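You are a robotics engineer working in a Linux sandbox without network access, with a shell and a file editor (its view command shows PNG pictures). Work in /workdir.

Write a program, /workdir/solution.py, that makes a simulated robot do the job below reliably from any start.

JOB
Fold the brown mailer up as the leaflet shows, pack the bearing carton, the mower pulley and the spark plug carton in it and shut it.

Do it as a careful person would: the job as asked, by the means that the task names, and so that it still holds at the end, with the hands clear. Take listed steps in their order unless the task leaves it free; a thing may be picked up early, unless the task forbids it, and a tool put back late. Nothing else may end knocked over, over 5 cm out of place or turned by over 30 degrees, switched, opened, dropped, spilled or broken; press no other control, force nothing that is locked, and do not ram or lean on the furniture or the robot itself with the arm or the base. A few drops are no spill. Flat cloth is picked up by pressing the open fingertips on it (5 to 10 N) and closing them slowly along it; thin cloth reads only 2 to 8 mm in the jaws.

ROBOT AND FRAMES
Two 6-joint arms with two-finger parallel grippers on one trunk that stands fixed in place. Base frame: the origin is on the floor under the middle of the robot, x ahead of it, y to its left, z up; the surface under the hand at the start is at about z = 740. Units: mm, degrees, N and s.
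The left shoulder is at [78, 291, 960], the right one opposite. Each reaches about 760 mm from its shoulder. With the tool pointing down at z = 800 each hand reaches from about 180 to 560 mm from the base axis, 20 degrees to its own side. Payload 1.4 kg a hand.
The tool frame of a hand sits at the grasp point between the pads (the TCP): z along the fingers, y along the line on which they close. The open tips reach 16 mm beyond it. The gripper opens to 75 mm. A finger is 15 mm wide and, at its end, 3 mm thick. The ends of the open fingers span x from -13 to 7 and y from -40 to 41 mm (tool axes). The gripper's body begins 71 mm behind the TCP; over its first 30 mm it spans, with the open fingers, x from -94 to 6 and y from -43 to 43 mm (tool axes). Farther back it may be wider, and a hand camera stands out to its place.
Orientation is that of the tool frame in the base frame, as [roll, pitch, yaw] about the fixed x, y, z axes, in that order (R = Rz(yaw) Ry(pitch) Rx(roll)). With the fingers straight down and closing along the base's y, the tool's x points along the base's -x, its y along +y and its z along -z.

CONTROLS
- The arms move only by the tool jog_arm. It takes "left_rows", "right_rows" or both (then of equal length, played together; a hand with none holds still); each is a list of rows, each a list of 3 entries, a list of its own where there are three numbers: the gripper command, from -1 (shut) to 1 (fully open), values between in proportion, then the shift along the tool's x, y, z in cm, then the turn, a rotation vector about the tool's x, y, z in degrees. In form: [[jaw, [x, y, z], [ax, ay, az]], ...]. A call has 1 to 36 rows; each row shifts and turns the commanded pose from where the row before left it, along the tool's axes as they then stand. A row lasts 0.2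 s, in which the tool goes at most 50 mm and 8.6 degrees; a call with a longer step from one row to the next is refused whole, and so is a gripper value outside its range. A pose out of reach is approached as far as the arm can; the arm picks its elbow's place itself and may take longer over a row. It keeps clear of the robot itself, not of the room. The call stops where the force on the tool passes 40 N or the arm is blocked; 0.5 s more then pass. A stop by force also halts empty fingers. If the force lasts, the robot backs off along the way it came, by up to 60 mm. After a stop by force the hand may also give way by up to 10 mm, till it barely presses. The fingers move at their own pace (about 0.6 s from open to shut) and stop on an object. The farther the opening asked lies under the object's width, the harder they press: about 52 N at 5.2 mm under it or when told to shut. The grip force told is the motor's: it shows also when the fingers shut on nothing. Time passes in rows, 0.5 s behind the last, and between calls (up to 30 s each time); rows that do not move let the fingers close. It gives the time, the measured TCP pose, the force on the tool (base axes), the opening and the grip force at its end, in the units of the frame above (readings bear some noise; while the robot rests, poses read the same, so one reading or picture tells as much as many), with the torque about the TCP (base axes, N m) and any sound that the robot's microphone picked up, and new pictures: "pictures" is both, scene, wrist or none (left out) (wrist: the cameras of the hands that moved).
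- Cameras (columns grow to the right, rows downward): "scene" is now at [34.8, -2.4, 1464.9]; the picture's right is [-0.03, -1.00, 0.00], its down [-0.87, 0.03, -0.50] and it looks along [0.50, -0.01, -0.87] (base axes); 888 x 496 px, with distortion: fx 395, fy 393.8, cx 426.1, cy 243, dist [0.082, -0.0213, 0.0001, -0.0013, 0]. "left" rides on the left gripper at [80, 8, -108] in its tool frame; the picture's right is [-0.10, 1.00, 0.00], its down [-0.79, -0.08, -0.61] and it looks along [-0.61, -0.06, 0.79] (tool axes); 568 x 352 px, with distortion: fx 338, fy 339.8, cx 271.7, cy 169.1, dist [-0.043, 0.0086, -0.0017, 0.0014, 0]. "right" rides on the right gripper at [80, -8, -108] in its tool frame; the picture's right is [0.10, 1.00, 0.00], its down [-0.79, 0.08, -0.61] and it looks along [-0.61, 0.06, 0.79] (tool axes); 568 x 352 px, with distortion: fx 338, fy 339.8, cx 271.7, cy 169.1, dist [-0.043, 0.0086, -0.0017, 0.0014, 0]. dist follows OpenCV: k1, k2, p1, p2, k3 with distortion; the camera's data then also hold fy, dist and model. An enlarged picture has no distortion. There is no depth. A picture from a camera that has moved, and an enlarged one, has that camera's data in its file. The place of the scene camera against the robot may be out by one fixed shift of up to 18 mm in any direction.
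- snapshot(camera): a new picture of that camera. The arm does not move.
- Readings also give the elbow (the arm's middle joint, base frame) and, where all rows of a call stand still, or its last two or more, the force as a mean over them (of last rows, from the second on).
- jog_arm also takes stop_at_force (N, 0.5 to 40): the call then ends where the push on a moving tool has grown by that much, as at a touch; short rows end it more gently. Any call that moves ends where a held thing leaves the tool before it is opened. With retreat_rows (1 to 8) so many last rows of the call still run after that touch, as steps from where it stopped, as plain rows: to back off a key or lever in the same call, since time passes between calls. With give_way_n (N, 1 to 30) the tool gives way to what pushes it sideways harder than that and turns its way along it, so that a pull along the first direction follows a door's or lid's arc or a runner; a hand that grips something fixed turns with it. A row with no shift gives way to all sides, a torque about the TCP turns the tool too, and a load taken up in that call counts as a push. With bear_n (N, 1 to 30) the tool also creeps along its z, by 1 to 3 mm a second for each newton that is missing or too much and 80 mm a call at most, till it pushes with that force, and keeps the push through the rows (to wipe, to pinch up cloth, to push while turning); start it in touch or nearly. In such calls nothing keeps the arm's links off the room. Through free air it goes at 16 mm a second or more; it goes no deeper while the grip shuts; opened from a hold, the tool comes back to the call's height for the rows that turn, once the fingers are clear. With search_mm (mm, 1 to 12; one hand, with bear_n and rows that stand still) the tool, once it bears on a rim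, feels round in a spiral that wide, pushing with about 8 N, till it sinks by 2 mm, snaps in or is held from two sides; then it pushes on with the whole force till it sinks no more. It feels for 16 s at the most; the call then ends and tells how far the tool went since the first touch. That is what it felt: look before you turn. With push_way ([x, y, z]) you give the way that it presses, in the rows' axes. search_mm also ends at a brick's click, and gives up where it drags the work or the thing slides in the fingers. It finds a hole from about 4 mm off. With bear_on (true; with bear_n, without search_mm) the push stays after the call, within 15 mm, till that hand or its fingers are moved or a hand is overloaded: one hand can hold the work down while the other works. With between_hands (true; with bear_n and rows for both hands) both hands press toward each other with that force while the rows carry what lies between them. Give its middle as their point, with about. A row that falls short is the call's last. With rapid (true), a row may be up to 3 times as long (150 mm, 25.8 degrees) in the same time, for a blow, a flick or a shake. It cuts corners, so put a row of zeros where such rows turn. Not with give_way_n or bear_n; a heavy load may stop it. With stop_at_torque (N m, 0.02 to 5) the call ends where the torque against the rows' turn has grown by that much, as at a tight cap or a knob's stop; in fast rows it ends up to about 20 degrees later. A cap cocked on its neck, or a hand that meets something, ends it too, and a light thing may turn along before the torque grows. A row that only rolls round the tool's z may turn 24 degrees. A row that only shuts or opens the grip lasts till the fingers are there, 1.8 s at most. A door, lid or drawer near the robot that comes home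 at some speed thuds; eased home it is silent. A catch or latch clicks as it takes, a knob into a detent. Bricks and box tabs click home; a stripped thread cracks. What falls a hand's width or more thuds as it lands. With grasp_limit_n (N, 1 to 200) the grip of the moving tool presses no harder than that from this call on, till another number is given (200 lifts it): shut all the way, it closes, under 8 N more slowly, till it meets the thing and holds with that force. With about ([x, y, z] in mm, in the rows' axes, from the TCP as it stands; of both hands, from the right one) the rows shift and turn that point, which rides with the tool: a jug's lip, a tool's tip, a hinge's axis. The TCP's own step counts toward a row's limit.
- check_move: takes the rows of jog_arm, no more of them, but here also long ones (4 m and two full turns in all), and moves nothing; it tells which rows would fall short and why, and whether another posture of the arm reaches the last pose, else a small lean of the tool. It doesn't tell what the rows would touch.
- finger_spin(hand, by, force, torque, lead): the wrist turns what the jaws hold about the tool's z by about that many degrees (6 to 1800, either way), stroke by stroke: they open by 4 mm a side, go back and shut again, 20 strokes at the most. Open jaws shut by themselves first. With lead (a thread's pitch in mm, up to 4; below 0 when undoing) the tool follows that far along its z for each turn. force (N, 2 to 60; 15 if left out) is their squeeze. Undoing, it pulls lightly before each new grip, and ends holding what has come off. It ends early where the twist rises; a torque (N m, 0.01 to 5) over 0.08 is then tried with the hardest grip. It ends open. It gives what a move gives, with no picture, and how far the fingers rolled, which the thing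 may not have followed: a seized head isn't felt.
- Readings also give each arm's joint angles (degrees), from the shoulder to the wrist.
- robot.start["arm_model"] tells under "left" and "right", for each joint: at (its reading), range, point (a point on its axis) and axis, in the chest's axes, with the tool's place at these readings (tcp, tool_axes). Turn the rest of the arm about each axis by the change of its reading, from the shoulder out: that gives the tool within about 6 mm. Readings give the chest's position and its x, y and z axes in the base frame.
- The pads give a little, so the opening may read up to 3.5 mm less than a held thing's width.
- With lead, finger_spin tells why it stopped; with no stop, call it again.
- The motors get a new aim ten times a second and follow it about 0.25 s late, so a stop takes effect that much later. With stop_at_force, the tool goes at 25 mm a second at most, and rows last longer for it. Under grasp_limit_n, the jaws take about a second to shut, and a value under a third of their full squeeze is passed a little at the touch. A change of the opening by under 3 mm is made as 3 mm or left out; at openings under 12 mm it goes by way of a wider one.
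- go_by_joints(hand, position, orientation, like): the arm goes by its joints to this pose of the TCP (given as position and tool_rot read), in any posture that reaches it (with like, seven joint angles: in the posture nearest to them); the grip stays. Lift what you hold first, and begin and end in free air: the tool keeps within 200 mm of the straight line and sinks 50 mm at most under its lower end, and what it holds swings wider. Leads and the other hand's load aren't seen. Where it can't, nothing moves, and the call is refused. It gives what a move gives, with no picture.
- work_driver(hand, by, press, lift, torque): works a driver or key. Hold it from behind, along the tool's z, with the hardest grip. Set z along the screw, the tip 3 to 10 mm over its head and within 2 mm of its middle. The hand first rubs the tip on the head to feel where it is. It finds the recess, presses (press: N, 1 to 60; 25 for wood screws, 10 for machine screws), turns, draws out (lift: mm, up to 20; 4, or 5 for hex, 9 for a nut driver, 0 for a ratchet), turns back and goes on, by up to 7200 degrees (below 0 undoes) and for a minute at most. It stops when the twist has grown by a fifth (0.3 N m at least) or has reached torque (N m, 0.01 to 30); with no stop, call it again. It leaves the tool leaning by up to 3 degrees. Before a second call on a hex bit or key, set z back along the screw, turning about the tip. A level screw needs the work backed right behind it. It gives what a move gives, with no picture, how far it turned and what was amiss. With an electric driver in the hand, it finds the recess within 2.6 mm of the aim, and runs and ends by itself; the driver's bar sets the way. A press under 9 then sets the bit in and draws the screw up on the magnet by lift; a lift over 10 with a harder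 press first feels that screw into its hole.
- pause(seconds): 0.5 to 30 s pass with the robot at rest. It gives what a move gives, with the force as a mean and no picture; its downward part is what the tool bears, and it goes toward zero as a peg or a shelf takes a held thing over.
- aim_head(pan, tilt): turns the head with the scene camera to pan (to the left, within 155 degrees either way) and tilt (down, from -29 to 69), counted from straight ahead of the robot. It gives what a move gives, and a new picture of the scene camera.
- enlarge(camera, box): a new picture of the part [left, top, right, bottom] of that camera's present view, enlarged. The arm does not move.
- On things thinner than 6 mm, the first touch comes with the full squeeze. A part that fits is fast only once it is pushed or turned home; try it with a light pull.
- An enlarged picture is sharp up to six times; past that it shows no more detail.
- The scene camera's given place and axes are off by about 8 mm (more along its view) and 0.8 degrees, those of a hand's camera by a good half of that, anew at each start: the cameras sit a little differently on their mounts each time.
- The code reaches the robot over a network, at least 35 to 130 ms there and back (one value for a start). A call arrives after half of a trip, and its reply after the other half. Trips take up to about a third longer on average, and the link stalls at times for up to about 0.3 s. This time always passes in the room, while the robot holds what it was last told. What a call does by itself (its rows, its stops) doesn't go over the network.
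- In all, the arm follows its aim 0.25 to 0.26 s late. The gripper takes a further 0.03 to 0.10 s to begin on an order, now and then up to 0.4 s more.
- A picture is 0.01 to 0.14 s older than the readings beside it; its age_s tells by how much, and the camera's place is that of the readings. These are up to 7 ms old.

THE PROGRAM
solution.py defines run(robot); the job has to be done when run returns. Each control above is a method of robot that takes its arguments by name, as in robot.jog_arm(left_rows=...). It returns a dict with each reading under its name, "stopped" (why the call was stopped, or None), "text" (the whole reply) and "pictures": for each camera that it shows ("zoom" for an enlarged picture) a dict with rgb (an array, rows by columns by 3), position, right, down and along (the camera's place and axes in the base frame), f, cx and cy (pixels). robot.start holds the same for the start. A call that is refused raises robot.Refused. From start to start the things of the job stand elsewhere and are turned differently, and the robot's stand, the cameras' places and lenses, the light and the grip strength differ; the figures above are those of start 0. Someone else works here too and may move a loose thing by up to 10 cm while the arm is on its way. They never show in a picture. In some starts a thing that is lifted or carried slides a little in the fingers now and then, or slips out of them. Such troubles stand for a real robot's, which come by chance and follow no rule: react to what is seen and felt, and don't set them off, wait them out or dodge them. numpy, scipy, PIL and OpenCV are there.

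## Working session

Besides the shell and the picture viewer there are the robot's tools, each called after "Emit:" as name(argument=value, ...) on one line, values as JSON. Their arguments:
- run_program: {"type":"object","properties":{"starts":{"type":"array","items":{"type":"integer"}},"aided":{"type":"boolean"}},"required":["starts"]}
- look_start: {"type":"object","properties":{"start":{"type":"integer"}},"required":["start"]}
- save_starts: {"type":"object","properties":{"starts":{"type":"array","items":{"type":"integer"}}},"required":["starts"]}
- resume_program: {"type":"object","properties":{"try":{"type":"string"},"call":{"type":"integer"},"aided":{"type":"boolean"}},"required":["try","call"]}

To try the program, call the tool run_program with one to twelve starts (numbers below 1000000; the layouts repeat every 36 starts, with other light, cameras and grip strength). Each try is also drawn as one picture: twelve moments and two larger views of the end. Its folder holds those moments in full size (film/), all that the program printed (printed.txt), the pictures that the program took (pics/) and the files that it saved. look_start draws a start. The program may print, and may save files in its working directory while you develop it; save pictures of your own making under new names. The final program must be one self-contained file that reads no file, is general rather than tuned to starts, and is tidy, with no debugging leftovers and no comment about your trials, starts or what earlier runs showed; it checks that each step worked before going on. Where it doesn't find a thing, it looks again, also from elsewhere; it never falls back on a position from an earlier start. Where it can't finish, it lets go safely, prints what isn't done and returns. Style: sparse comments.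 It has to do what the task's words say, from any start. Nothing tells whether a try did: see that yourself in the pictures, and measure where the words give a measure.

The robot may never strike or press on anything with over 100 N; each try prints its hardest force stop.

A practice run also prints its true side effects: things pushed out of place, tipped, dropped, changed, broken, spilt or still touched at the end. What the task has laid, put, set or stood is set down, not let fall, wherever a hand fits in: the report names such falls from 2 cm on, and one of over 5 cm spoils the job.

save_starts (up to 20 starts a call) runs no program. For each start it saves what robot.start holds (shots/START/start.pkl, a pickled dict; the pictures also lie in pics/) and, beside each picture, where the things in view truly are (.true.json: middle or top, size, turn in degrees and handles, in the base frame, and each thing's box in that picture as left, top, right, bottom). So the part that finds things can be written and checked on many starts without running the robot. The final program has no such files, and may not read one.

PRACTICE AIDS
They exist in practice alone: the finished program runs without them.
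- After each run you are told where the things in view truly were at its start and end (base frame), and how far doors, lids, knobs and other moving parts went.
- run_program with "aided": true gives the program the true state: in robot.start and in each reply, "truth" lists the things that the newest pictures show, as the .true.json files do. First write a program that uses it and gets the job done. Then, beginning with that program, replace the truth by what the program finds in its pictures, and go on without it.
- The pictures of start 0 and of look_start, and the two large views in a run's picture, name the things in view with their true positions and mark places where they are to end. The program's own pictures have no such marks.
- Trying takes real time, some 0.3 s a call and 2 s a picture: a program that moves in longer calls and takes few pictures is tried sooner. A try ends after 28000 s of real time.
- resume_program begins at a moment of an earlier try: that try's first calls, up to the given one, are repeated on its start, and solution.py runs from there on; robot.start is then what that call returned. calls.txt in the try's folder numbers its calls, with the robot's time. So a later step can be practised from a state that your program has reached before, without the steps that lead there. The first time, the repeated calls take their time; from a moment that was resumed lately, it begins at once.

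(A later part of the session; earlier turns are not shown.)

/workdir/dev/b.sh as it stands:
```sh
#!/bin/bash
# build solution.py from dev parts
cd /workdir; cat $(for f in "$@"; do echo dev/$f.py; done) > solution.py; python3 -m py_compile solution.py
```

```bash
cd /workdir && ls src dev runs | head -150
```

```text
dev:
b.sh
base.py
clear.py
e1.py
e10.py
e11.py
e12.py
e13.py
e14.py
e15.py
e2.py
e3.py
e4.py
e5.py
e6.py
e7.py
e8.py
e9.py
kin.py
lg.py
lidp.py
model.py
mont.py
ops.py
ov.py
pr.sh
r.py
res.py
t1.py
t2.py
t3.py
t4.py
t5.py
t6.py
t7.py
t8.py
t_cm.py
t_cm2.py
t_rect.py
x.py

runs:
002_start0
003_start0
004_start0
005_start0
006_start0
007_start0
008_start0
009_start0
010_start0
011_start0
012_start0
013_start0
014_start0
015_start0
016_start0
017_start0
018_start0
019_start0
020_start7
021_start7
022_start7
023_start7
024_start7
025_start7
026_start7
027_start7
028_start7
029_start7
030_start7
031_start7
032_start7
033_start7
034_start7
035_start7
036_start7
037_start7
038_start7
039_start7
040_start7
041_start7
042_start7
043_start7
044_start7
045_start7
046_start7

src:
b.sh
card.py
core.py
dbg.py
j1.py
```

```bash
cd /workdir && cat src/core.py src/card.py src/dbg.py src/b.sh
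```

```text
"""Fold the roll-end mailer, pack three things in it and shut it."""
import re

import cv2
import numpy as np
from scipy.optimize import least_squares
from scipy.spatial.transform import Rotation

HANDS = ('left', 'right')
TABLE = 740.0
TIP = np.array([2.0, 0.0, 16.0])


class Failed(Exception):
    pass


# ---------------------------------------------------------------- geometry

def sind(a):
    return np.sin(np.radians(a))


def cosd(a):
    return np.cos(np.radians(a))


def wrap(a):
    return (a + 180) % 360 - 180


def norm(v):
    return float(np.linalg.norm(v))


def capped(v, limit):
    return v * min(1.0, limit / max(norm(v), 1e-9))


def rotv(v):
    return cv2.Rodrigues(np.radians(np.asarray(v, float)))[0]


def rvec(R):
    return np.degrees(Rotation.from_matrix(R).as_rotvec())


def rx(a):
    return rotv([a, 0, 0])


def ry(a):
    return rotv([0, a, 0])


def rz(a):
    return rotv([0, 0, a])


def pose(p, R=np.eye(3)):
    T = np.eye(4)
    T[:3, :3], T[:3, 3] = R, p
    return T


def inv(T):
    return pose(-T[:3, :3].T @ T[:3, 3], T[:3, :3].T)


def apply(T, p):
    return np.asarray(p, float) @ T[:3, :3].T + T[:3, 3]


def about(p, R):
    return pose(p - R @ np.asarray(p, float), R)


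def up(z):
    return pose([0, 0, z])


def back(d):
    return pose([0, 0, -d])


def lerp(A, B, t):
    return pose(A[:3, 3] + t * (B[:3, 3] - A[:3, 3]), A[:3, :3] @ rotv(t * rvec(A[:3, :3].T @ B[:3, :3])))


def gap(A, B):
    return norm(B[:3, 3] - A[:3, 3]), norm(rvec(A[:3, :3].T @ B[:3, :3]))


def on_table(x, y, yaw):
    return pose([x, y, TABLE], rz(yaw))


def yaw_of(T):
    return float(np.degrees(np.arctan2(T[1, 0], T[0, 0])))


def tool(tip, along, camera, offset=0.0):
    """Tool pose that has its fingertips (or a point beside them) at tip."""
    z = np.asarray(along, float) / norm(along)
    x = camera - z * (z @ camera)
    x /= norm(x)
    R = np.c_[x, np.cross(z, x), z]
    return pose(tip - R @ (TIP + [0, offset, 0]), R)


def sided(hand, T):
    """Poses are written for the right hand and mirrored for the left."""
    return T if hand == 'right' else np.diag([-1.0, 1, 1, 1]) @ T @ np.diag([1.0, -1, 1, 1])


def other(hand):
    return 'left' if hand == 'right' else 'right'


# ---------------------------------------------------------------- arm model

LOW = np.array([-148, -88, 22, -88, 2, -118.0])
HIGH = np.array([173, 118, 175, 88, 178, 118.0])
STIFFNESS = np.radians([80, 80, 80, 10, 10, 10.0]) * 1000
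FLANGE = np.array([[0, 0, 1], [0, 1, 0], [-1, 0, 0.0]])
FOREARM = np.hypot(245, 60)


def forward(hand, q):
    s = 1 if hand == 'left' else -1
    R = rz(-s * q[0])
    p = np.array([60, 300 * s, 960.0]) + R @ [20, 0, 0]
    for turn, link in ((q[1], [0, 0, 264]), (q[2] - 90, [245, 0, 60]), (q[3], [74, 0, 0])):
        R = R @ ry(turn)
        p = p + R @ link
    R = R @ rz(s * (q[4] - 90)) @ rx(-s * q[5])
    return pose(p + R @ [166.3, 0, -44], R @ FLANGE)


def joints(hand, T):
    s = 1 if hand == 'left' else -1
    d = apply(T, [-44, 0, -166.3]) - [60, 300 * s, 960]
    heading = np.degrees(np.arctan2(d[1], d[0]))
    N = rz(-heading) @ T[:3, :3] @ FLANGE.T
    yaw = np.degrees(np.arcsin(np.clip(N[1, 0], -1, 1)))
    pitch = (np.degrees(np.arctan2(-N[2, 0], N[0, 0])) + 120) % 360 - 120
    N = (ry(pitch) @ rz(yaw)).T @ N
    c = rz(-heading) @ d - [20, 0, 0] - ry(pitch) @ [74, 0, 0]
    bend = np.arccos(np.clip((c[0] ** 2 + c[2] ** 2 - 264 ** 2 - FOREARM ** 2) / (528 * FOREARM), -1, 1))
    q1 = np.degrees(np.arctan2(c[0], c[2]) - np.arctan2(FOREARM * np.sin(bend), 264 + FOREARM * np.cos(bend)))
    q2 = np.degrees(bend + np.arctan2(60, 245))
    return np.array([-s * heading, q1, q2, pitch - q1 - q2 + 90, 90 + s * yaw,
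                     -s * np.degrees(np.arctan2(N[2, 1], N[1, 1]))])


def margin(hand, T):
    q = joints(hand, T)
    return float(min((q - LOW).min(), (HIGH - q).min()))


def reachable(hand, T, room=3.0):
    """The nearest pose within the joint limits; the tips' place counts most."""
    if margin(hand, T) >= room:
        return T

    def miss(q):
        U = forward(hand, q)
        return np.r_[apply(U - T, TIP), 0.8 * rvec(U[:3, :3].T @ T[:3, :3])]
    start = np.clip(joints(hand, T), LOW + room + 0.1, HIGH - room - 0.1)
    return forward(hand, least_squares(miss, start, bounds=(LOW + room, HIGH - room), max_nfev=25).x)


def loaded(hand, T, force, at=TIP):
    """The command under which the soft arm stands at T while it exerts force."""
    q = joints(hand, reachable(hand, T))
    U = forward(hand, q)
    lever = np.array([apply(forward(hand, q + d) - U, at) for d in np.eye(6) * 0.01]) * np.degrees(100)
    return forward(hand, q + lever @ force / STIFFNESS)


# ---------------------------------------------------------------- motion

class Arms:
    """Plays paths of (pose, opening in mm) and keeps track of the commanded poses."""

    def __init__(self, robot):
        self.robot, self.reply = robot, dict(robot.start)
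        self.aim = {h: self.pose(h) for h in HANDS}
        self.jaws = {h: self.width(h) for h in HANDS}
        self.clicks = 0

    def pose(self, hand):
        turn = Rotation.from_euler('xyz', self.reply[hand + '_tool_rot'], degrees=True)
        return pose(self.reply[hand + '_position'], turn.as_matrix())

    def tip(self, hand):
        return apply(self.pose(hand), TIP)

    def width(self, hand):
        return self.reply[hand + '_grip_width']

    def call(self, name, **args):
        reply = getattr(self.robot, name)(**args)
        self.reply.update(reply)
        self.clicks += sum(line.count('click') for line in reply['text'].split('\n') if line.startswith('heard'))
        return reply

    def wait(self, seconds):
        self.call('pause', seconds=seconds)

    def play(self, paths, **options):
        """Returns False if the robot could not go all the way."""
        count = max(len(p) for p in paths.values())
        steps = [{h: p[min(i, len(p) - 1)] for h, p in paths.items()} for i in range(count)]
        steps = [{h: (reachable(h, T), jaws) for h, (T, jaws) in step.items()} for step in steps]
        setbacks = 0
        while steps:
            batch, owner, last = [], [], self.aim
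            for i, step in enumerate(steps):
                n = int(max(max(d / 45, a / 8.3) for d, a in (gap(last[h], T) for h, (T, _) in step.items()))) + 1
                batch += [{h: (lerp(last[h], T, (k + 1) / n), j) for h, (T, j) in step.items()} for k in range(n)]
                owner += [i + (k == n - 1) for k in range(n)]
                last = {**last, **{h: T for h, (T, _) in step.items()}}
                if len(batch) >= 36:
                    break
            batch, before = batch[:36], dict(self.aim)
            rows = {h + '_rows': [] for h in batch[0]}
            for step in batch:
                for h, (T, jaws) in step.items():
                    D = inv(self.aim[h]) @ T
                    rows[h + '_rows'].append([float(np.clip(jaws / 37.5 - 1, -1, 1)),
                                              (D[:3, 3] / 10).tolist(), rvec(D[:3, :3]).tolist()])
                    self.aim[h], self.jaws[h] = T, jaws
            reply = self.call('jog_arm', **rows, **options)
            short = re.search(r'can: rows? (\d+)', reply['text'])
            done = len(batch)
            if reply['stopped']:
                held = {h: (self.aim[h], self.jaws[h]) for h in HANDS}
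                self.aim = {h: self.pose(h) for h in HANDS}
                row = re.search(r'row (\d+)', reply['stopped'])
                if 'left the tool' not in reply['stopped'] or not row or setbacks > 5:
                    return False
                done, setbacks = int(row[1]) - 1, setbacks + 1
                steps = [{**held, **step} for step in steps]
            elif short:
                done, setbacks = int(short[1]), setbacks + 1
                for h in batch[0]:
                    k = done - 1 - (h + ' hand out of reach' in reply['text'])
                    self.aim[h] = batch[k][h][0] if k >= 0 else before[h]
                if setbacks > 3:
                    return False
                done = min(done + 2, len(batch))
            steps = steps[owner[done - 1] if done else 0:]
        return setbacks == 0

    def line(self, hand, goals, jaws=None, mm=35, deg=8):
        A, path = self.aim[hand], []
        for B in goals if isinstance(goals, list) else [goals]:
            d, a = gap(A, B)
            n = int(max(d / mm, a / deg)) + 1
            path += [(lerp(A, B, (i + 1) / n), self.jaws[hand] if jaws is None else jaws) for i in range(n)]
            A = B
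        return path

    def move(self, goals, jaws=None, mm=35, deg=8, **options):
        return self.play({h: self.line(h, T, jaws, mm, deg) for h, T in goals.items()}, **options)

    def travel(self, goals, jaws=None):
        """Through free air: the tips go straight, the wrist turns the way that its joints allow."""
        paths = {}
        for h, stops in goals.items():
            A, paths[h] = self.aim[h], []
            for B in stops if isinstance(stops, list) else [stops]:
                B = reachable(h, B)
                qa, qb = joints(h, A), joints(h, B)
                n = int(max(gap(A, B)[0] / 38, np.abs(qb - qa).max() / 7.5)) + 1
                for t in np.linspace(0, 1, n + 1)[1:]:
                    R = forward(h, qa + t * (qb - qa))[:3, :3]
                    tip = apply(A + t * (B - A), TIP)
                    paths[h].append((pose(tip - R @ TIP, R), self.jaws[h] if jaws is None else jaws))
                A = B
        done = self.play(paths)
        self.settle(goals, 60)
        return done

    def settle(self, hands, limit=5.0):
        """Take out the sag of resting hands; later paths keep the correction."""
        want = {h: self.aim[h] for h in hands}
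        for _ in range(2):
            fix = {}
            for h, T in want.items():
                U, C = self.pose(h), self.aim[h]
                shift, turn = apply(T - U, TIP), rvec(T[:3, :3] @ U[:3, :3].T)
                if norm(shift) > 2 or norm(turn) > 1.5:
                    fix[h] = pose(capped(0.8 * shift, limit / 2)) @ about(apply(C, TIP), rotv(capped(0.8 * turn, limit / 4))) @ C
            if fix:
                self.move(fix)
        self.aim.update(want)

    def grip(self, hands, jaws=0.0, rows=3, **options):
        return self.play({h: [(self.aim[h], jaws)] * rows for h in hands}, **options)


# ---------------------------------------------------------------- the mailer
# Its frame: u to the right, v towards the lid, w up, from the middle of its floor.

def both_sides(half):
    return half + [(-u, v) for u, v in half[::-1]]


def panels():
    """name: (parent, point on the crease, axis of the crease, outline on the flat blank)"""
    ear = [(105, 70), (163, 70), (167.3, 74.4), (167.3, 115.5), (142, 129.3), (105, 132)]
    wing = [(97, 136.3), (106.5, 137.6), (115, 141.6), (124.6, 148.9), (136.8, 162.4), (147, 177.2),
            (154.6, 191.4), (154.6, 235.5), (97, 256)]
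    inner = [(182.1, -64), (247.3, -60.7), (247.3, -50), (250.5, -47), (250.5, -23), (247.3, -20.5),
             (247.3, 20.5), (250.5, 23), (250.5, 47), (247.3, 50), (247.3, 60.7), (182.1, 64)]
    out = {
        'floor': (None, None, None, both_sides([(108.2, -66.5), (108.2, 66.5)])),
        'front': ('floor', (0, -66.5), (-1, 0),
                  both_sides([(3, -122.5), (8, -126), (11, -133.2), (105, -133.2), (105, -66.5)])),
        'back': ('floor', (0, 66.5), (1, 0), both_sides([(105, 66.5), (105, 133.2)])),
        'lid': ('back', (0, 133.2), (1, 0), both_sides([(97, 133.2), (97, 263)])),
        'tuck': ('lid', (0, 263), (1, 0),
                 both_sides([(92.3, 263), (92.3, 301), (90.5, 310), (86, 316.5), (79, 321), (70, 322.7)]))}
    for hand, s in zip(HANDS, (-1, 1)):
        for name, parent, crease, outline in (
                ('front ear', 'front', 105, [(u, -v) for u, v in ear]),
                ('back ear', 'back', 105, ear),
                ('wing', 'lid', 97, wing),
                ('outer', 'floor', 108.2, [(108.2, -67.5), (175.3, -67.5), (175.3, 67.5), (108.2, 67.5)]),
                ('top', hand + ' outer', 175.3, [(175.3, -64.3), (182.1, -64), (182.1, 64), (175.3, 64.3)]),
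                ('inner', hand + ' top', 182.1, inner)):
            out[f'{hand} {name}'] = (parent, (s * crease, 0), (0, -s), [(s * u, v) for u, v in outline])
    return out


PANELS = panels()


def place(name, folds):
    """Takes points of a panel from the flat blank to the folded mailer."""
    parent, point, axis, _ = PANELS[name]
    if parent is None:
        return np.eye(4)
    return place(parent, folds) @ about([*point, 1.5], rotv(np.array([*axis, 0]) * folds.get(name, 0)))


import pickle
np.set_printoptions(precision=0,suppress=True,linewidth=200)
LOG=[];LAST={};TRUE={}
NM={'front wall':'front','back wall':'back','lid':'lid','tuck flap':'tuck'}
for _s in HANDS:NM.update({_s+' front ear':_s+' front ear',_s+' back ear':_s+' back ear',_s+' lid wing':_s+' wing',_s+' outer wall':_s+' outer',_s+' wall top':_s+' top',_s+' inner wall':_s+' inner'})
_call=Arms.call
def _logged(s,name,**k):
    r=_call(s,name,**k)
    x=[l for l in r['text'].split('\n') if l and not l.startswith(('left_','right_','clock','chest','head pan','stops so far')) and 'cx and cy' not in l and 'joints allow' not in l and l!='taken' and name!='enlarge']
    if x:print(' >>',' | '.join(x).replace('out of reach, approached as far as the arm can','OOR').replace('; the commanded pose is now the measured one','').replace(' (1 is at the shoulder)','')[:150])
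    for t in r.get('truth',[]):TRUE[t['name'].replace('brown mailer ','')]=t
    LOG.append((dict(s.aim),{k:v for k,v in s.reply.items() if k not in('pictures','text','arm_model')},name));pickle.dump(LOG,open('log.pkl','wb'))
    return r
Arms.call=_logged
def true_pose():
    m=TRUE['brown mailer'];return on_table(*m['centre'][:2],m['yaw'])
def true_folds():return {NM[n]:t['now'] for n,t in TRUE.items() if n in NM}
def note(s,tag,hands='',shot=True):
    if 'truth' not in s.robot.start:return print(tag,'%.0f'%s.reply['clock'])
    if shot:s.call('snapshot',camera='scene')
    m=TRUE['brown mailer'];M=true_pose();o='%s %.0f (%d,%d,%d %d/%d)'%(tag,s.reply['clock'],*m['centre'][:2],m['centre'][2]-741,m['yaw'],m['tilt'])
    for h in HANDS:
        if h[0] in hands:o+=' %s%s e%s w%.0f'%(h[0].upper(),apply(inv(M),s.tip(h)),M[:3,:3].T@apply(s.pose(h)-s.aim[h],TIP),s.width(h))
    for n,a in sorted(true_folds().items()):
        if abs(LAST.get(n,0)-a)>=1.5:LAST[n]=a;o+=' %s=%.0f'%(''.join(w[0] for w in n.split()) if ' ' in n else n,a)
    print(re.sub(r'\[ +','[',' '.join(re.sub(r'\.(?=[ \]])','',o).split())))
Arms.note=note
#!/bin/bash
cd /workdir; cat $(for f in "$@"; do echo src/$f.py; done) > solution.py; python3 -m py_compile solution.py
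```

```bash
cd /workdir && cat src/j1.py; ls runs/046_start7 runs/046_start7/film runs/046_start7/pics
```

```text
FRONT = np.array([0.0, -1, 0])
def leaning(lean, tilt):
    return np.array([-sind(lean) * cosd(tilt), sind(tilt), -cosd(lean) * cosd(tilt)])
def finger(u, v, w, lean=0.0, tilt=25.0, offset=0.0):
    return tool([u, v, w], leaning(lean, tilt), FRONT, offset)
HOME=on_table(380,0,-90)
def park(g,hands=HANDS,via={}):
    g.travel({h:via.get(h,[])+[HOME@sided(h,finger(265,-40,170,15,15))] for h in hands})
def look(g):
    g.call('snapshot',camera='scene');return true_pose(),true_folds()
def item(g,name,u):
    M,_=look(g);t=TRUE[name];c=np.array(t['centre'][:2]);h='left' if c[1]>0 else 'right'
    wide=30 if 'spark' in name else 54
    def P(a,z):
        d=np.array([cosd(a),sind(a),0]);return tool([*c,TABLE+z],d*sind(27)-[0,0,cosd(27)],-d)
    cand=[t['yaw']+k for k in((0,180) if 'spark' in name else (0,90,180,270) if 'carton' in name else range(0,360,15))]
    a=max(cand,key=lambda a:margin(h,P(a,5))-abs(wrap(a))/10)
    g.travel({h:[P(a,130),P(a,45)]},min(75,wide+24))
    g.move({h:P(a,5)},mm=8);g.grip([h],rows=6,grasp_limit_n=12);g.note('got',h[0],0)
    D=lambda w:M@finger(u,6,w,0,27)
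    g.move({h:P(a,100)},mm=20);g.travel({h:D(100)});g.note('over',h[0],0)
    g.move({h:D(25)},mm=15);g.move({h:D(6)},mm=6);g.grip([h],wide+8);g.note('put',h[0],0);g.move({h:D(110)},mm=20,grasp_limit_n=200);park(g,[h])
    M,_=look(g);print(name,apply(inv(M),TRUE[name]['centre']))
def edgewise(name,F,u,h,f,w=1.5):
    return place(name,F)@tool([u,h,w],[-cosd(f),-sind(f),0],np.array([sind(f),-cosd(f),0]))
def endwise(name,F,u,v,f,w=1.5):
    return place(name,F)@tool([u,v,w],[-sind(f),-cosd(f),0],np.array([cosd(f),-sind(f),0]))
def pinch(g,Ts,k=30,d=45):
    g.travel({h:[up(30)@T@back(d+20),T@back(d)] for h,T in Ts.items()},k)
    g.move(Ts,mm=12);g.grip(Ts,rows=4)
def leave(g,hs,k=30,d=50):
    g.grip(hs,k);g.move({h:g.aim[h]@back(d) for h in hs},mm=15)
def tuck(g):
    M,F=look(g);F={'back':F['back'],'lid':F['lid']}
    L=lambda l:M@sided('left',edgewise('lid',{**F,'lid':l},84,178,14))
    H=lambda l:loaded('left',L(l),[0,0,-3])
    pinch(g,{'left':L(F['lid'])},30,80);g.note('L','l')
    g.move({'left':H(-8)},deg=3)
    G=lambda a:M@endwise('tuck',{**F,'lid':-8,'tuck':a},40,283,48)
    g.travel({'right':[G(0)@back(90),G(0)@back(62)]},44);g.move({'right':G(0)},mm=12);g.grip(['right'],rows=4);g.note('R','lr')
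    g.move({'right':[G(a) for a in np.linspace(6,98,13)]},pictures='both');g.note('turned','lr')
    g.move({'right':[G(a) for a in np.linspace(88,46,6)]});leave(g,['right'],30,60)
    g.move({'left':H(22)},deg=3);g.note('set','l');M,F2=look(g);F={**F,'lid':F2['lid']}
    def P(tau,N,dz=0):
        k=max(6,1.5+45*sind(tau));T=M@endwise('lid',F,30,263+45*cosd(tau),18,k/2)@back(dz)
        return loaded('right',T,-(M@place('lid',F))[:3,1]*N*sind(tau)),k+4*(tau<150)
    T,j=P(45,0,35);g.travel({'right':[up(30)@T,T]},j);g.note('above','r')
    g.play({'right':g.line('right',P(45,3)[0],j,8)+[P(a,6) for a in np.linspace(52,100,7)]},pictures='both');g.note('100','lr')
    g.play({'right':[P(a,6) for a in np.linspace(106,175,10)]+[(P(175,0)[0],0)]*3},pictures='both');g.note('sq','lr')
    g.wait(6)
    g.play({'right':[P(a,0) for a in np.linspace(170,90,10)]});g.move({'right':P(90,0,50)[0]},mm=20);park(g,['right'])
    g.move({'left':L(8)},deg=3);leave(g,['left'],30,85);g.note('tuck done')
def wings(g):
    M,F=look(g);F={'back':F['back'],'lid':F['lid']}
    G=lambda h,a:M@sided(h,edgewise('right wing',{**F,'right wing':a},122,195,14))
    pinch(g,{h:G(h,0) for h in HANDS},40,45);g.note('pinch','lr')
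    g.move({h:[G(h,a) for a in np.linspace(6,94,13)] for h in HANDS},pictures='both');g.note('turned','lr')
    g.move({h:[G(h,a) for a in np.linspace(86,46,6)] for h in HANDS});leave(g,HANDS,26,50);g.note('set');M,_=look(g)
    def P(h,ph,N,dz=0,l=F['lid']):
        k=max(6,1.5+37*sind(ph));T=M@sided(h,edgewise('lid',{**F,'lid':l},97+37*cosd(ph),195,14,k/2)@back(dz))
        return loaded(h,T,M[:3,0]*(N if h=='left' else -N)*sind(ph)),k+4*(ph<150)
    g.travel({h:P(h,46,0,45)[0] for h in HANDS},P('left',46,0)[1]);g.note('beside','lr')
    g.play({h:g.line(h,P(h,46,3)[0],None,8)+[P(h,a,6) for a in np.linspace(53,100,7)] for h in HANDS},pictures='both');g.note('100','lr')
    g.play({h:[P(h,a,6) for a in np.linspace(106,175,10)]+[(P(h,175,0)[0],0)]*3 for h in HANDS},pictures='both');g.note('sq','lr')
    g.play({h:[(loaded(h,P(h,175,0,0,l)[0],[0,0,-2]),0) for l in np.linspace(F['lid'],56,12)] for h in HANDS},pictures='both');g.note('tilted','lr')
    g.wait(6)
    g.play({h:[(P(h,175,0,0,l)[0],0) for l in np.linspace(52,36,4)]+[P(h,a,0,0,36) for a in np.linspace(170,90,10)] for h in HANDS})
    g.move({h:[P(h,90,0,45,36)[0],up(60)@P(h,90,0,60,36)[0]] for h in HANDS},mm=15);park(g);g.note('wings done')
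def shut(g):
    M,F=look(g);F={'back':F['back'],'lid':F['lid'],'tuck':F['tuck']}
    def A(l,N,dz=0,h=100):
        p=apply(place('lid',{**F,'lid':l}),[35,133.2+h,-dz]);return loaded('left',M@sided('left',finger(*p,25,5)),[0,0,-N])
    l=F['lid'];g.travel({'left':[up(50)@A(l,0,25),A(l,0,20)]},0)
    g.move({'left':[A(l,0)]+[A(a,np.interp(a,[l,55],[2,4.5])) for a in np.linspace(l+3,56,8)]},mm=8,pictures='both');g.note('56','l')
    for a in(62,68,74):g.move({'left':A(a,4.5)},mm=5,pictures='both');g.note(str(a),'l')
    g.move({'left':[A(a,5) for a in (78,82,86,90)]},mm=5,pictures='both');g.note('90','l')
    g.move({'left':A(90,14)},mm=5,pictures='both');g.note('pressed','l')
    g.move({'left':[A(90,0),A(90,0,70)]},mm=10);park(g,['left']);g.wait(3);g.note('end')
def run(robot):
    g=Arms(robot);park(g);g.note('start')
    for n,u in(('spark plug carton',0),('bearing carton',-52),('mower pulley',52)):item(g,n,u)
    tuck(g);wings(g);shut(g)
runs/046_start7:
calls.txt
film
film.png
log.pkl
pics
printed.txt
solution.py

runs/046_start7/film:
00_475s.png
01_573s.png
02_621s.png
03_651s.png
04_658s.png
05_695s.png
06_707s.png
07_717s.png
08_744s.png
09_748s.png
10_752s.png
11_762s.png

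runs/046_start7/pics:
252_scene.json
252_scene.png
255_scene.json
255_scene.png
256_scene.json
256_scene.png
272_scene.json
272_scene.png
273_scene.json
273_scene.png
289_scene.json
289_scene.png
290_scene.json
290_scene.png
306_scene.json
306_scene.png
307_scene.json
307_scene.png
311_scene.json
311_scene.png
318_scene.json
318_scene.png
319_right.json
319_right.png
319_scene.json
319_scene.png
320_scene.json
320_scene.png
325_scene.json
325_scene.png
326_scene.json
326_scene.png
330_scene.json
330_scene.png
331_right.json
331_right.png
331_scene.json
331_scene.png
332_scene.json
332_scene.png
333_right.json
333_right.png
333_scene.json
333_scene.png
334_scene.json
334_scene.png
344_scene.json
344_scene.png
345_scene.json
345_scene.png
351_scene.json
351_scene.png
352_left.json
352_left.png
352_right.json
352_right.png
352_scene.json
352_scene.png
353_scene.json
353_scene.png
357_scene.json
357_scene.png
358_scene.json
358_scene.png
361_scene.json
361_scene.png
362_left.json
362_left.png
362_right.json
362_right.png
362_scene.json
362_scene.png
363_scene.json
363_scene.png
364_left.json
364_left.png
364_right.json
364_right.png
364_scene.json
364_scene.png
365_scene.json
365_scene.png
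366_left.json
366_left.png
366_right.json
366_right.png
366_scene.json
366_scene.png
367_scene.json
367_scene.png
374_scene.json
374_scene.png
375_scene.json
375_scene.png
377_left.json
377_left.png
377_scene.json
377_scene.png
378_scene.json
378_scene.png
379_left.json
379_left.png
379_scene.json
379_scene.png
380_scene.json
380_scene.png
381_left.json
381_left.png
381_scene.json
381_scene.png
382_scene.json
382_scene.png
383_left.json
383_left.png
383_scene.json
383_scene.png
384_scene.json
384_scene.png
385_left.json
385_left.png
385_scene.json
385_scene.png
386_scene.json
386_scene.png
387_left.json
387_left.png
387_scene.json
387_scene.png
388_scene.json
388_scene.png
393_scene.json
393_scene.png
```

View /workdir/runs/046_start7/film.png

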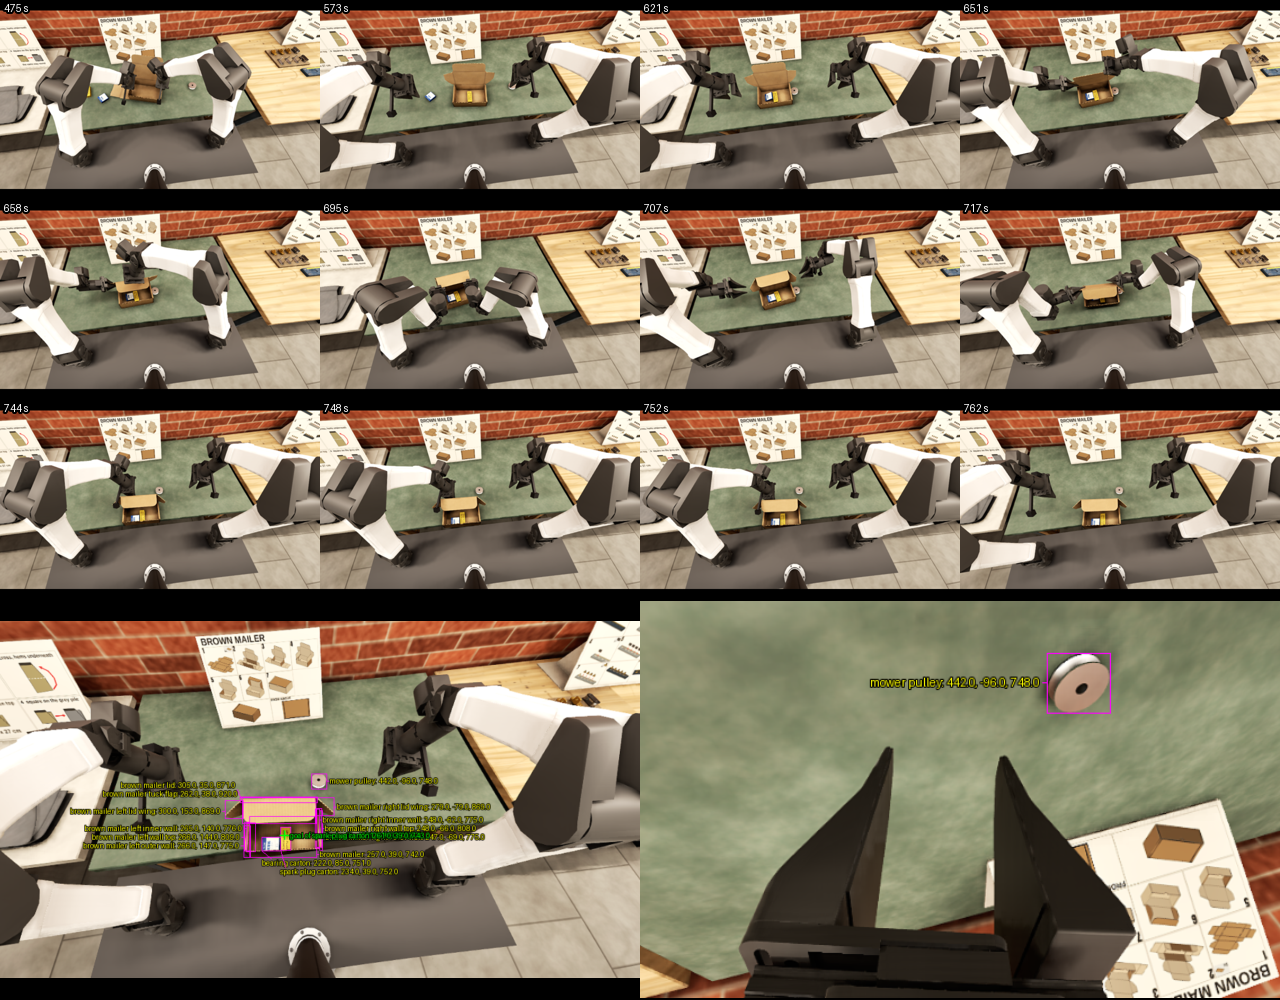

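```bash
cd /workdir && cat runs/046_start7/printed.txt | cut -c1-220; cat dev/mont.py
```

```text
start 548 (389,-8,0 -92/0) lbe=90 lfe=90 li=99 lo=90 lt=80 rfe=90 ri=96 ro=90 rt=83 rw=-10
got 556 (389,-8,0 -92/0) L[-416 87 4] e[-1 -1 -1] w29 back=89 front=89
over 562 (393,-24,0 -96/0) L[-15 -0 98] e[1 -0 -2] w29
put 567 (393,-24,0 -96/0) L[-14 0 8] e[2 0 2] w38
spark plug carton [-3.  2. 12.]
got 581 (393,-24,0 -96/0) L[-277 11 2] e[-1 -0 -3] w54
over 586 (395,-27,0 -97/0) L[-55 2 99] e[0 -1 -1] w54
put 591 (396,-27,0 -97/0) L[-48 8 21] e[6 6 15] w62
bearing carton [-43.   8.  20.]
got 604 (396,-27,0 -97/0) R[306 96 6] e[-0 2 1] w54
over 611 (381,60,0 -92/0) R[138 18 99] e[-0 -1 -1] w54 lid=-2
put 615 (416,86,0 -81/0) R[133 3 65] e[-27 49 59] w62
mower pulley [136.  34.   8.]
L 629 (403,73,0 -89/0) L[-91 70 113] e[-4 3 0] w2 lid=2
R 639 (400,74,1 -90/0) L[-92 76 114] e[-0 6 16] w2 R[36 89 220] e[1 -6 4] w2 lw=2 lid=-4 tuck=-9
turned 642 (410,77,4 -86/3) L[-90 79 113] e[-6 12 16] w2 R[40 56 214] e[-4 -3 17] w2 lw=-1 lid=-0 tuck=92
set 650 (417,72,1 -83/0) L[-91 51 106] e[-3 11 11] w3 back=91 lw=-5 lid=20 tuck=0
above 655 (410,71,0 -85/0) R[41 -2 250] e[0 2 3] w38 tuck=23
100 658 (410,71,1 -85/0) L[-91 52 106] e[-1 8 11] w2 R[33 19 186] e[-6 9 33] w50 lid=23 tuck=103
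sq 661 (410,71,0 -85/0) L[-91 53 106] e[-0 9 11] w2 R[33 36 149] e[5 -10 1] w8 lw=-3 tuck=172
tuck done 682 (413,65,0 -84/0) lw=-0 lid=9 tuck=103
pinch 692 (411,59,2 -80/1) L[-123 61 129] e[0 -6 -0] w2 R[120 57 128] e[-0 8 -1] w2 lw=-4 rw=5
turned 695 (405,61,3 -78/1) L[-95 44 116] e[-1 -5 -9] w2 R[92 25 123] e[-4 -5 -2] w2 lw=88 rw=99
set 701 (406,59,0 -79/0) lw=43 lid=7 rw=49
beside 707 (406,59,0 -79/0) L[-166 40 138] e[1 -1 0] w32 R[165 40 138] e[-1 -1 0] w32
100 710 (407,61,1 -82/0) L[-97 38 131] e[-18 13 -4] w41 R[93 38 128] e[21 7 -7] w41 rw=90
sq 714 (410,50,1 -86/0) L[-83 51 130] e[-7 8 1] w6 R[46 64 127] e[3 7 -2] w0 lw=17 lid=13 rbe=90 rw=52
 >> stopped in row 12 (left hand): the force on the tool passed its limit at 46 N (the readings are from after the stop)
tilted 717 (403,32,21 -89/18) L[-84 1 145] e[0 0 0] w6 R[36 50 135] e[0 0 0] w0 li=94 lt=86 lid=25 ri=83 rt=96 rw=48
 >> stopped in row 3 (left hand): the force on the tool passed its limit at 45 N (the readings are from after the stop)
wings done 737 (349,26,1 -103/0) lw=37 lid=13 rw=41
56 744 (280,41,1 -92/0) L[-32 58 113] e[2 3 2] w0
62 745 (273,39,1 -95/0) L[-40 59 105] e[0 5 3] w0
68 747 (269,40,1 -93/0) L[-38 62 98] e[0 6 4] w0
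74 748 (266,41,1 -92/0) L[-36 63 89] e[1 8 6] w0
90 750 (257,39,1 -95/0) L[-42 66 74] e[3 8 19] w0
pressed 752 (257,39,1 -95/0) L[-46 67 71] e[17 19 36] w0
end 762 (257,39,1 -95/0)
#!/usr/bin/env python3
# usage: mont.py cols width files...  -> pics/m.png
import sys,os
from PIL import Image,ImageDraw
c=int(sys.argv[1]);W=int(sys.argv[2]);fs=sys.argv[3:]
ims=[Image.open(f).convert('RGB') for f in fs]
ims=[i.resize((W,int(i.height*W/i.width)),Image.LANCZOS) for i in ims]
rows=[ims[i:i+c] for i in range(0,len(ims),c)];H=[max(i.height for i in r) for r in rows]
M=Image.new('RGB',(W*c,sum(H)));d=ImageDraw.Draw(M);k=0
for a,r in enumerate(rows):
    for b,i in enumerate(r):
        M.paste(i,(b*W,sum(H[:a])));d.text((b*W+3,sum(H[:a])+2),os.path.basename(fs[k])[:-4],fill=(0,255,255));k+=1
M.save('/workdir/pics/m.png')
```

```bash
cd /workdir && P=runs/046_start7/pics; python3 dev/mont.py 3 568 $P/352_left.png $P/352_right.png $P/352_scene.png $P/362_left.png $P/362_right.png $P/362_scene.png $P/364_left.png $P/364_right.png $P/364_scene.png $P/331_right.png $P/333_right.png $P/319_right.png
```

```text
(no output)
```

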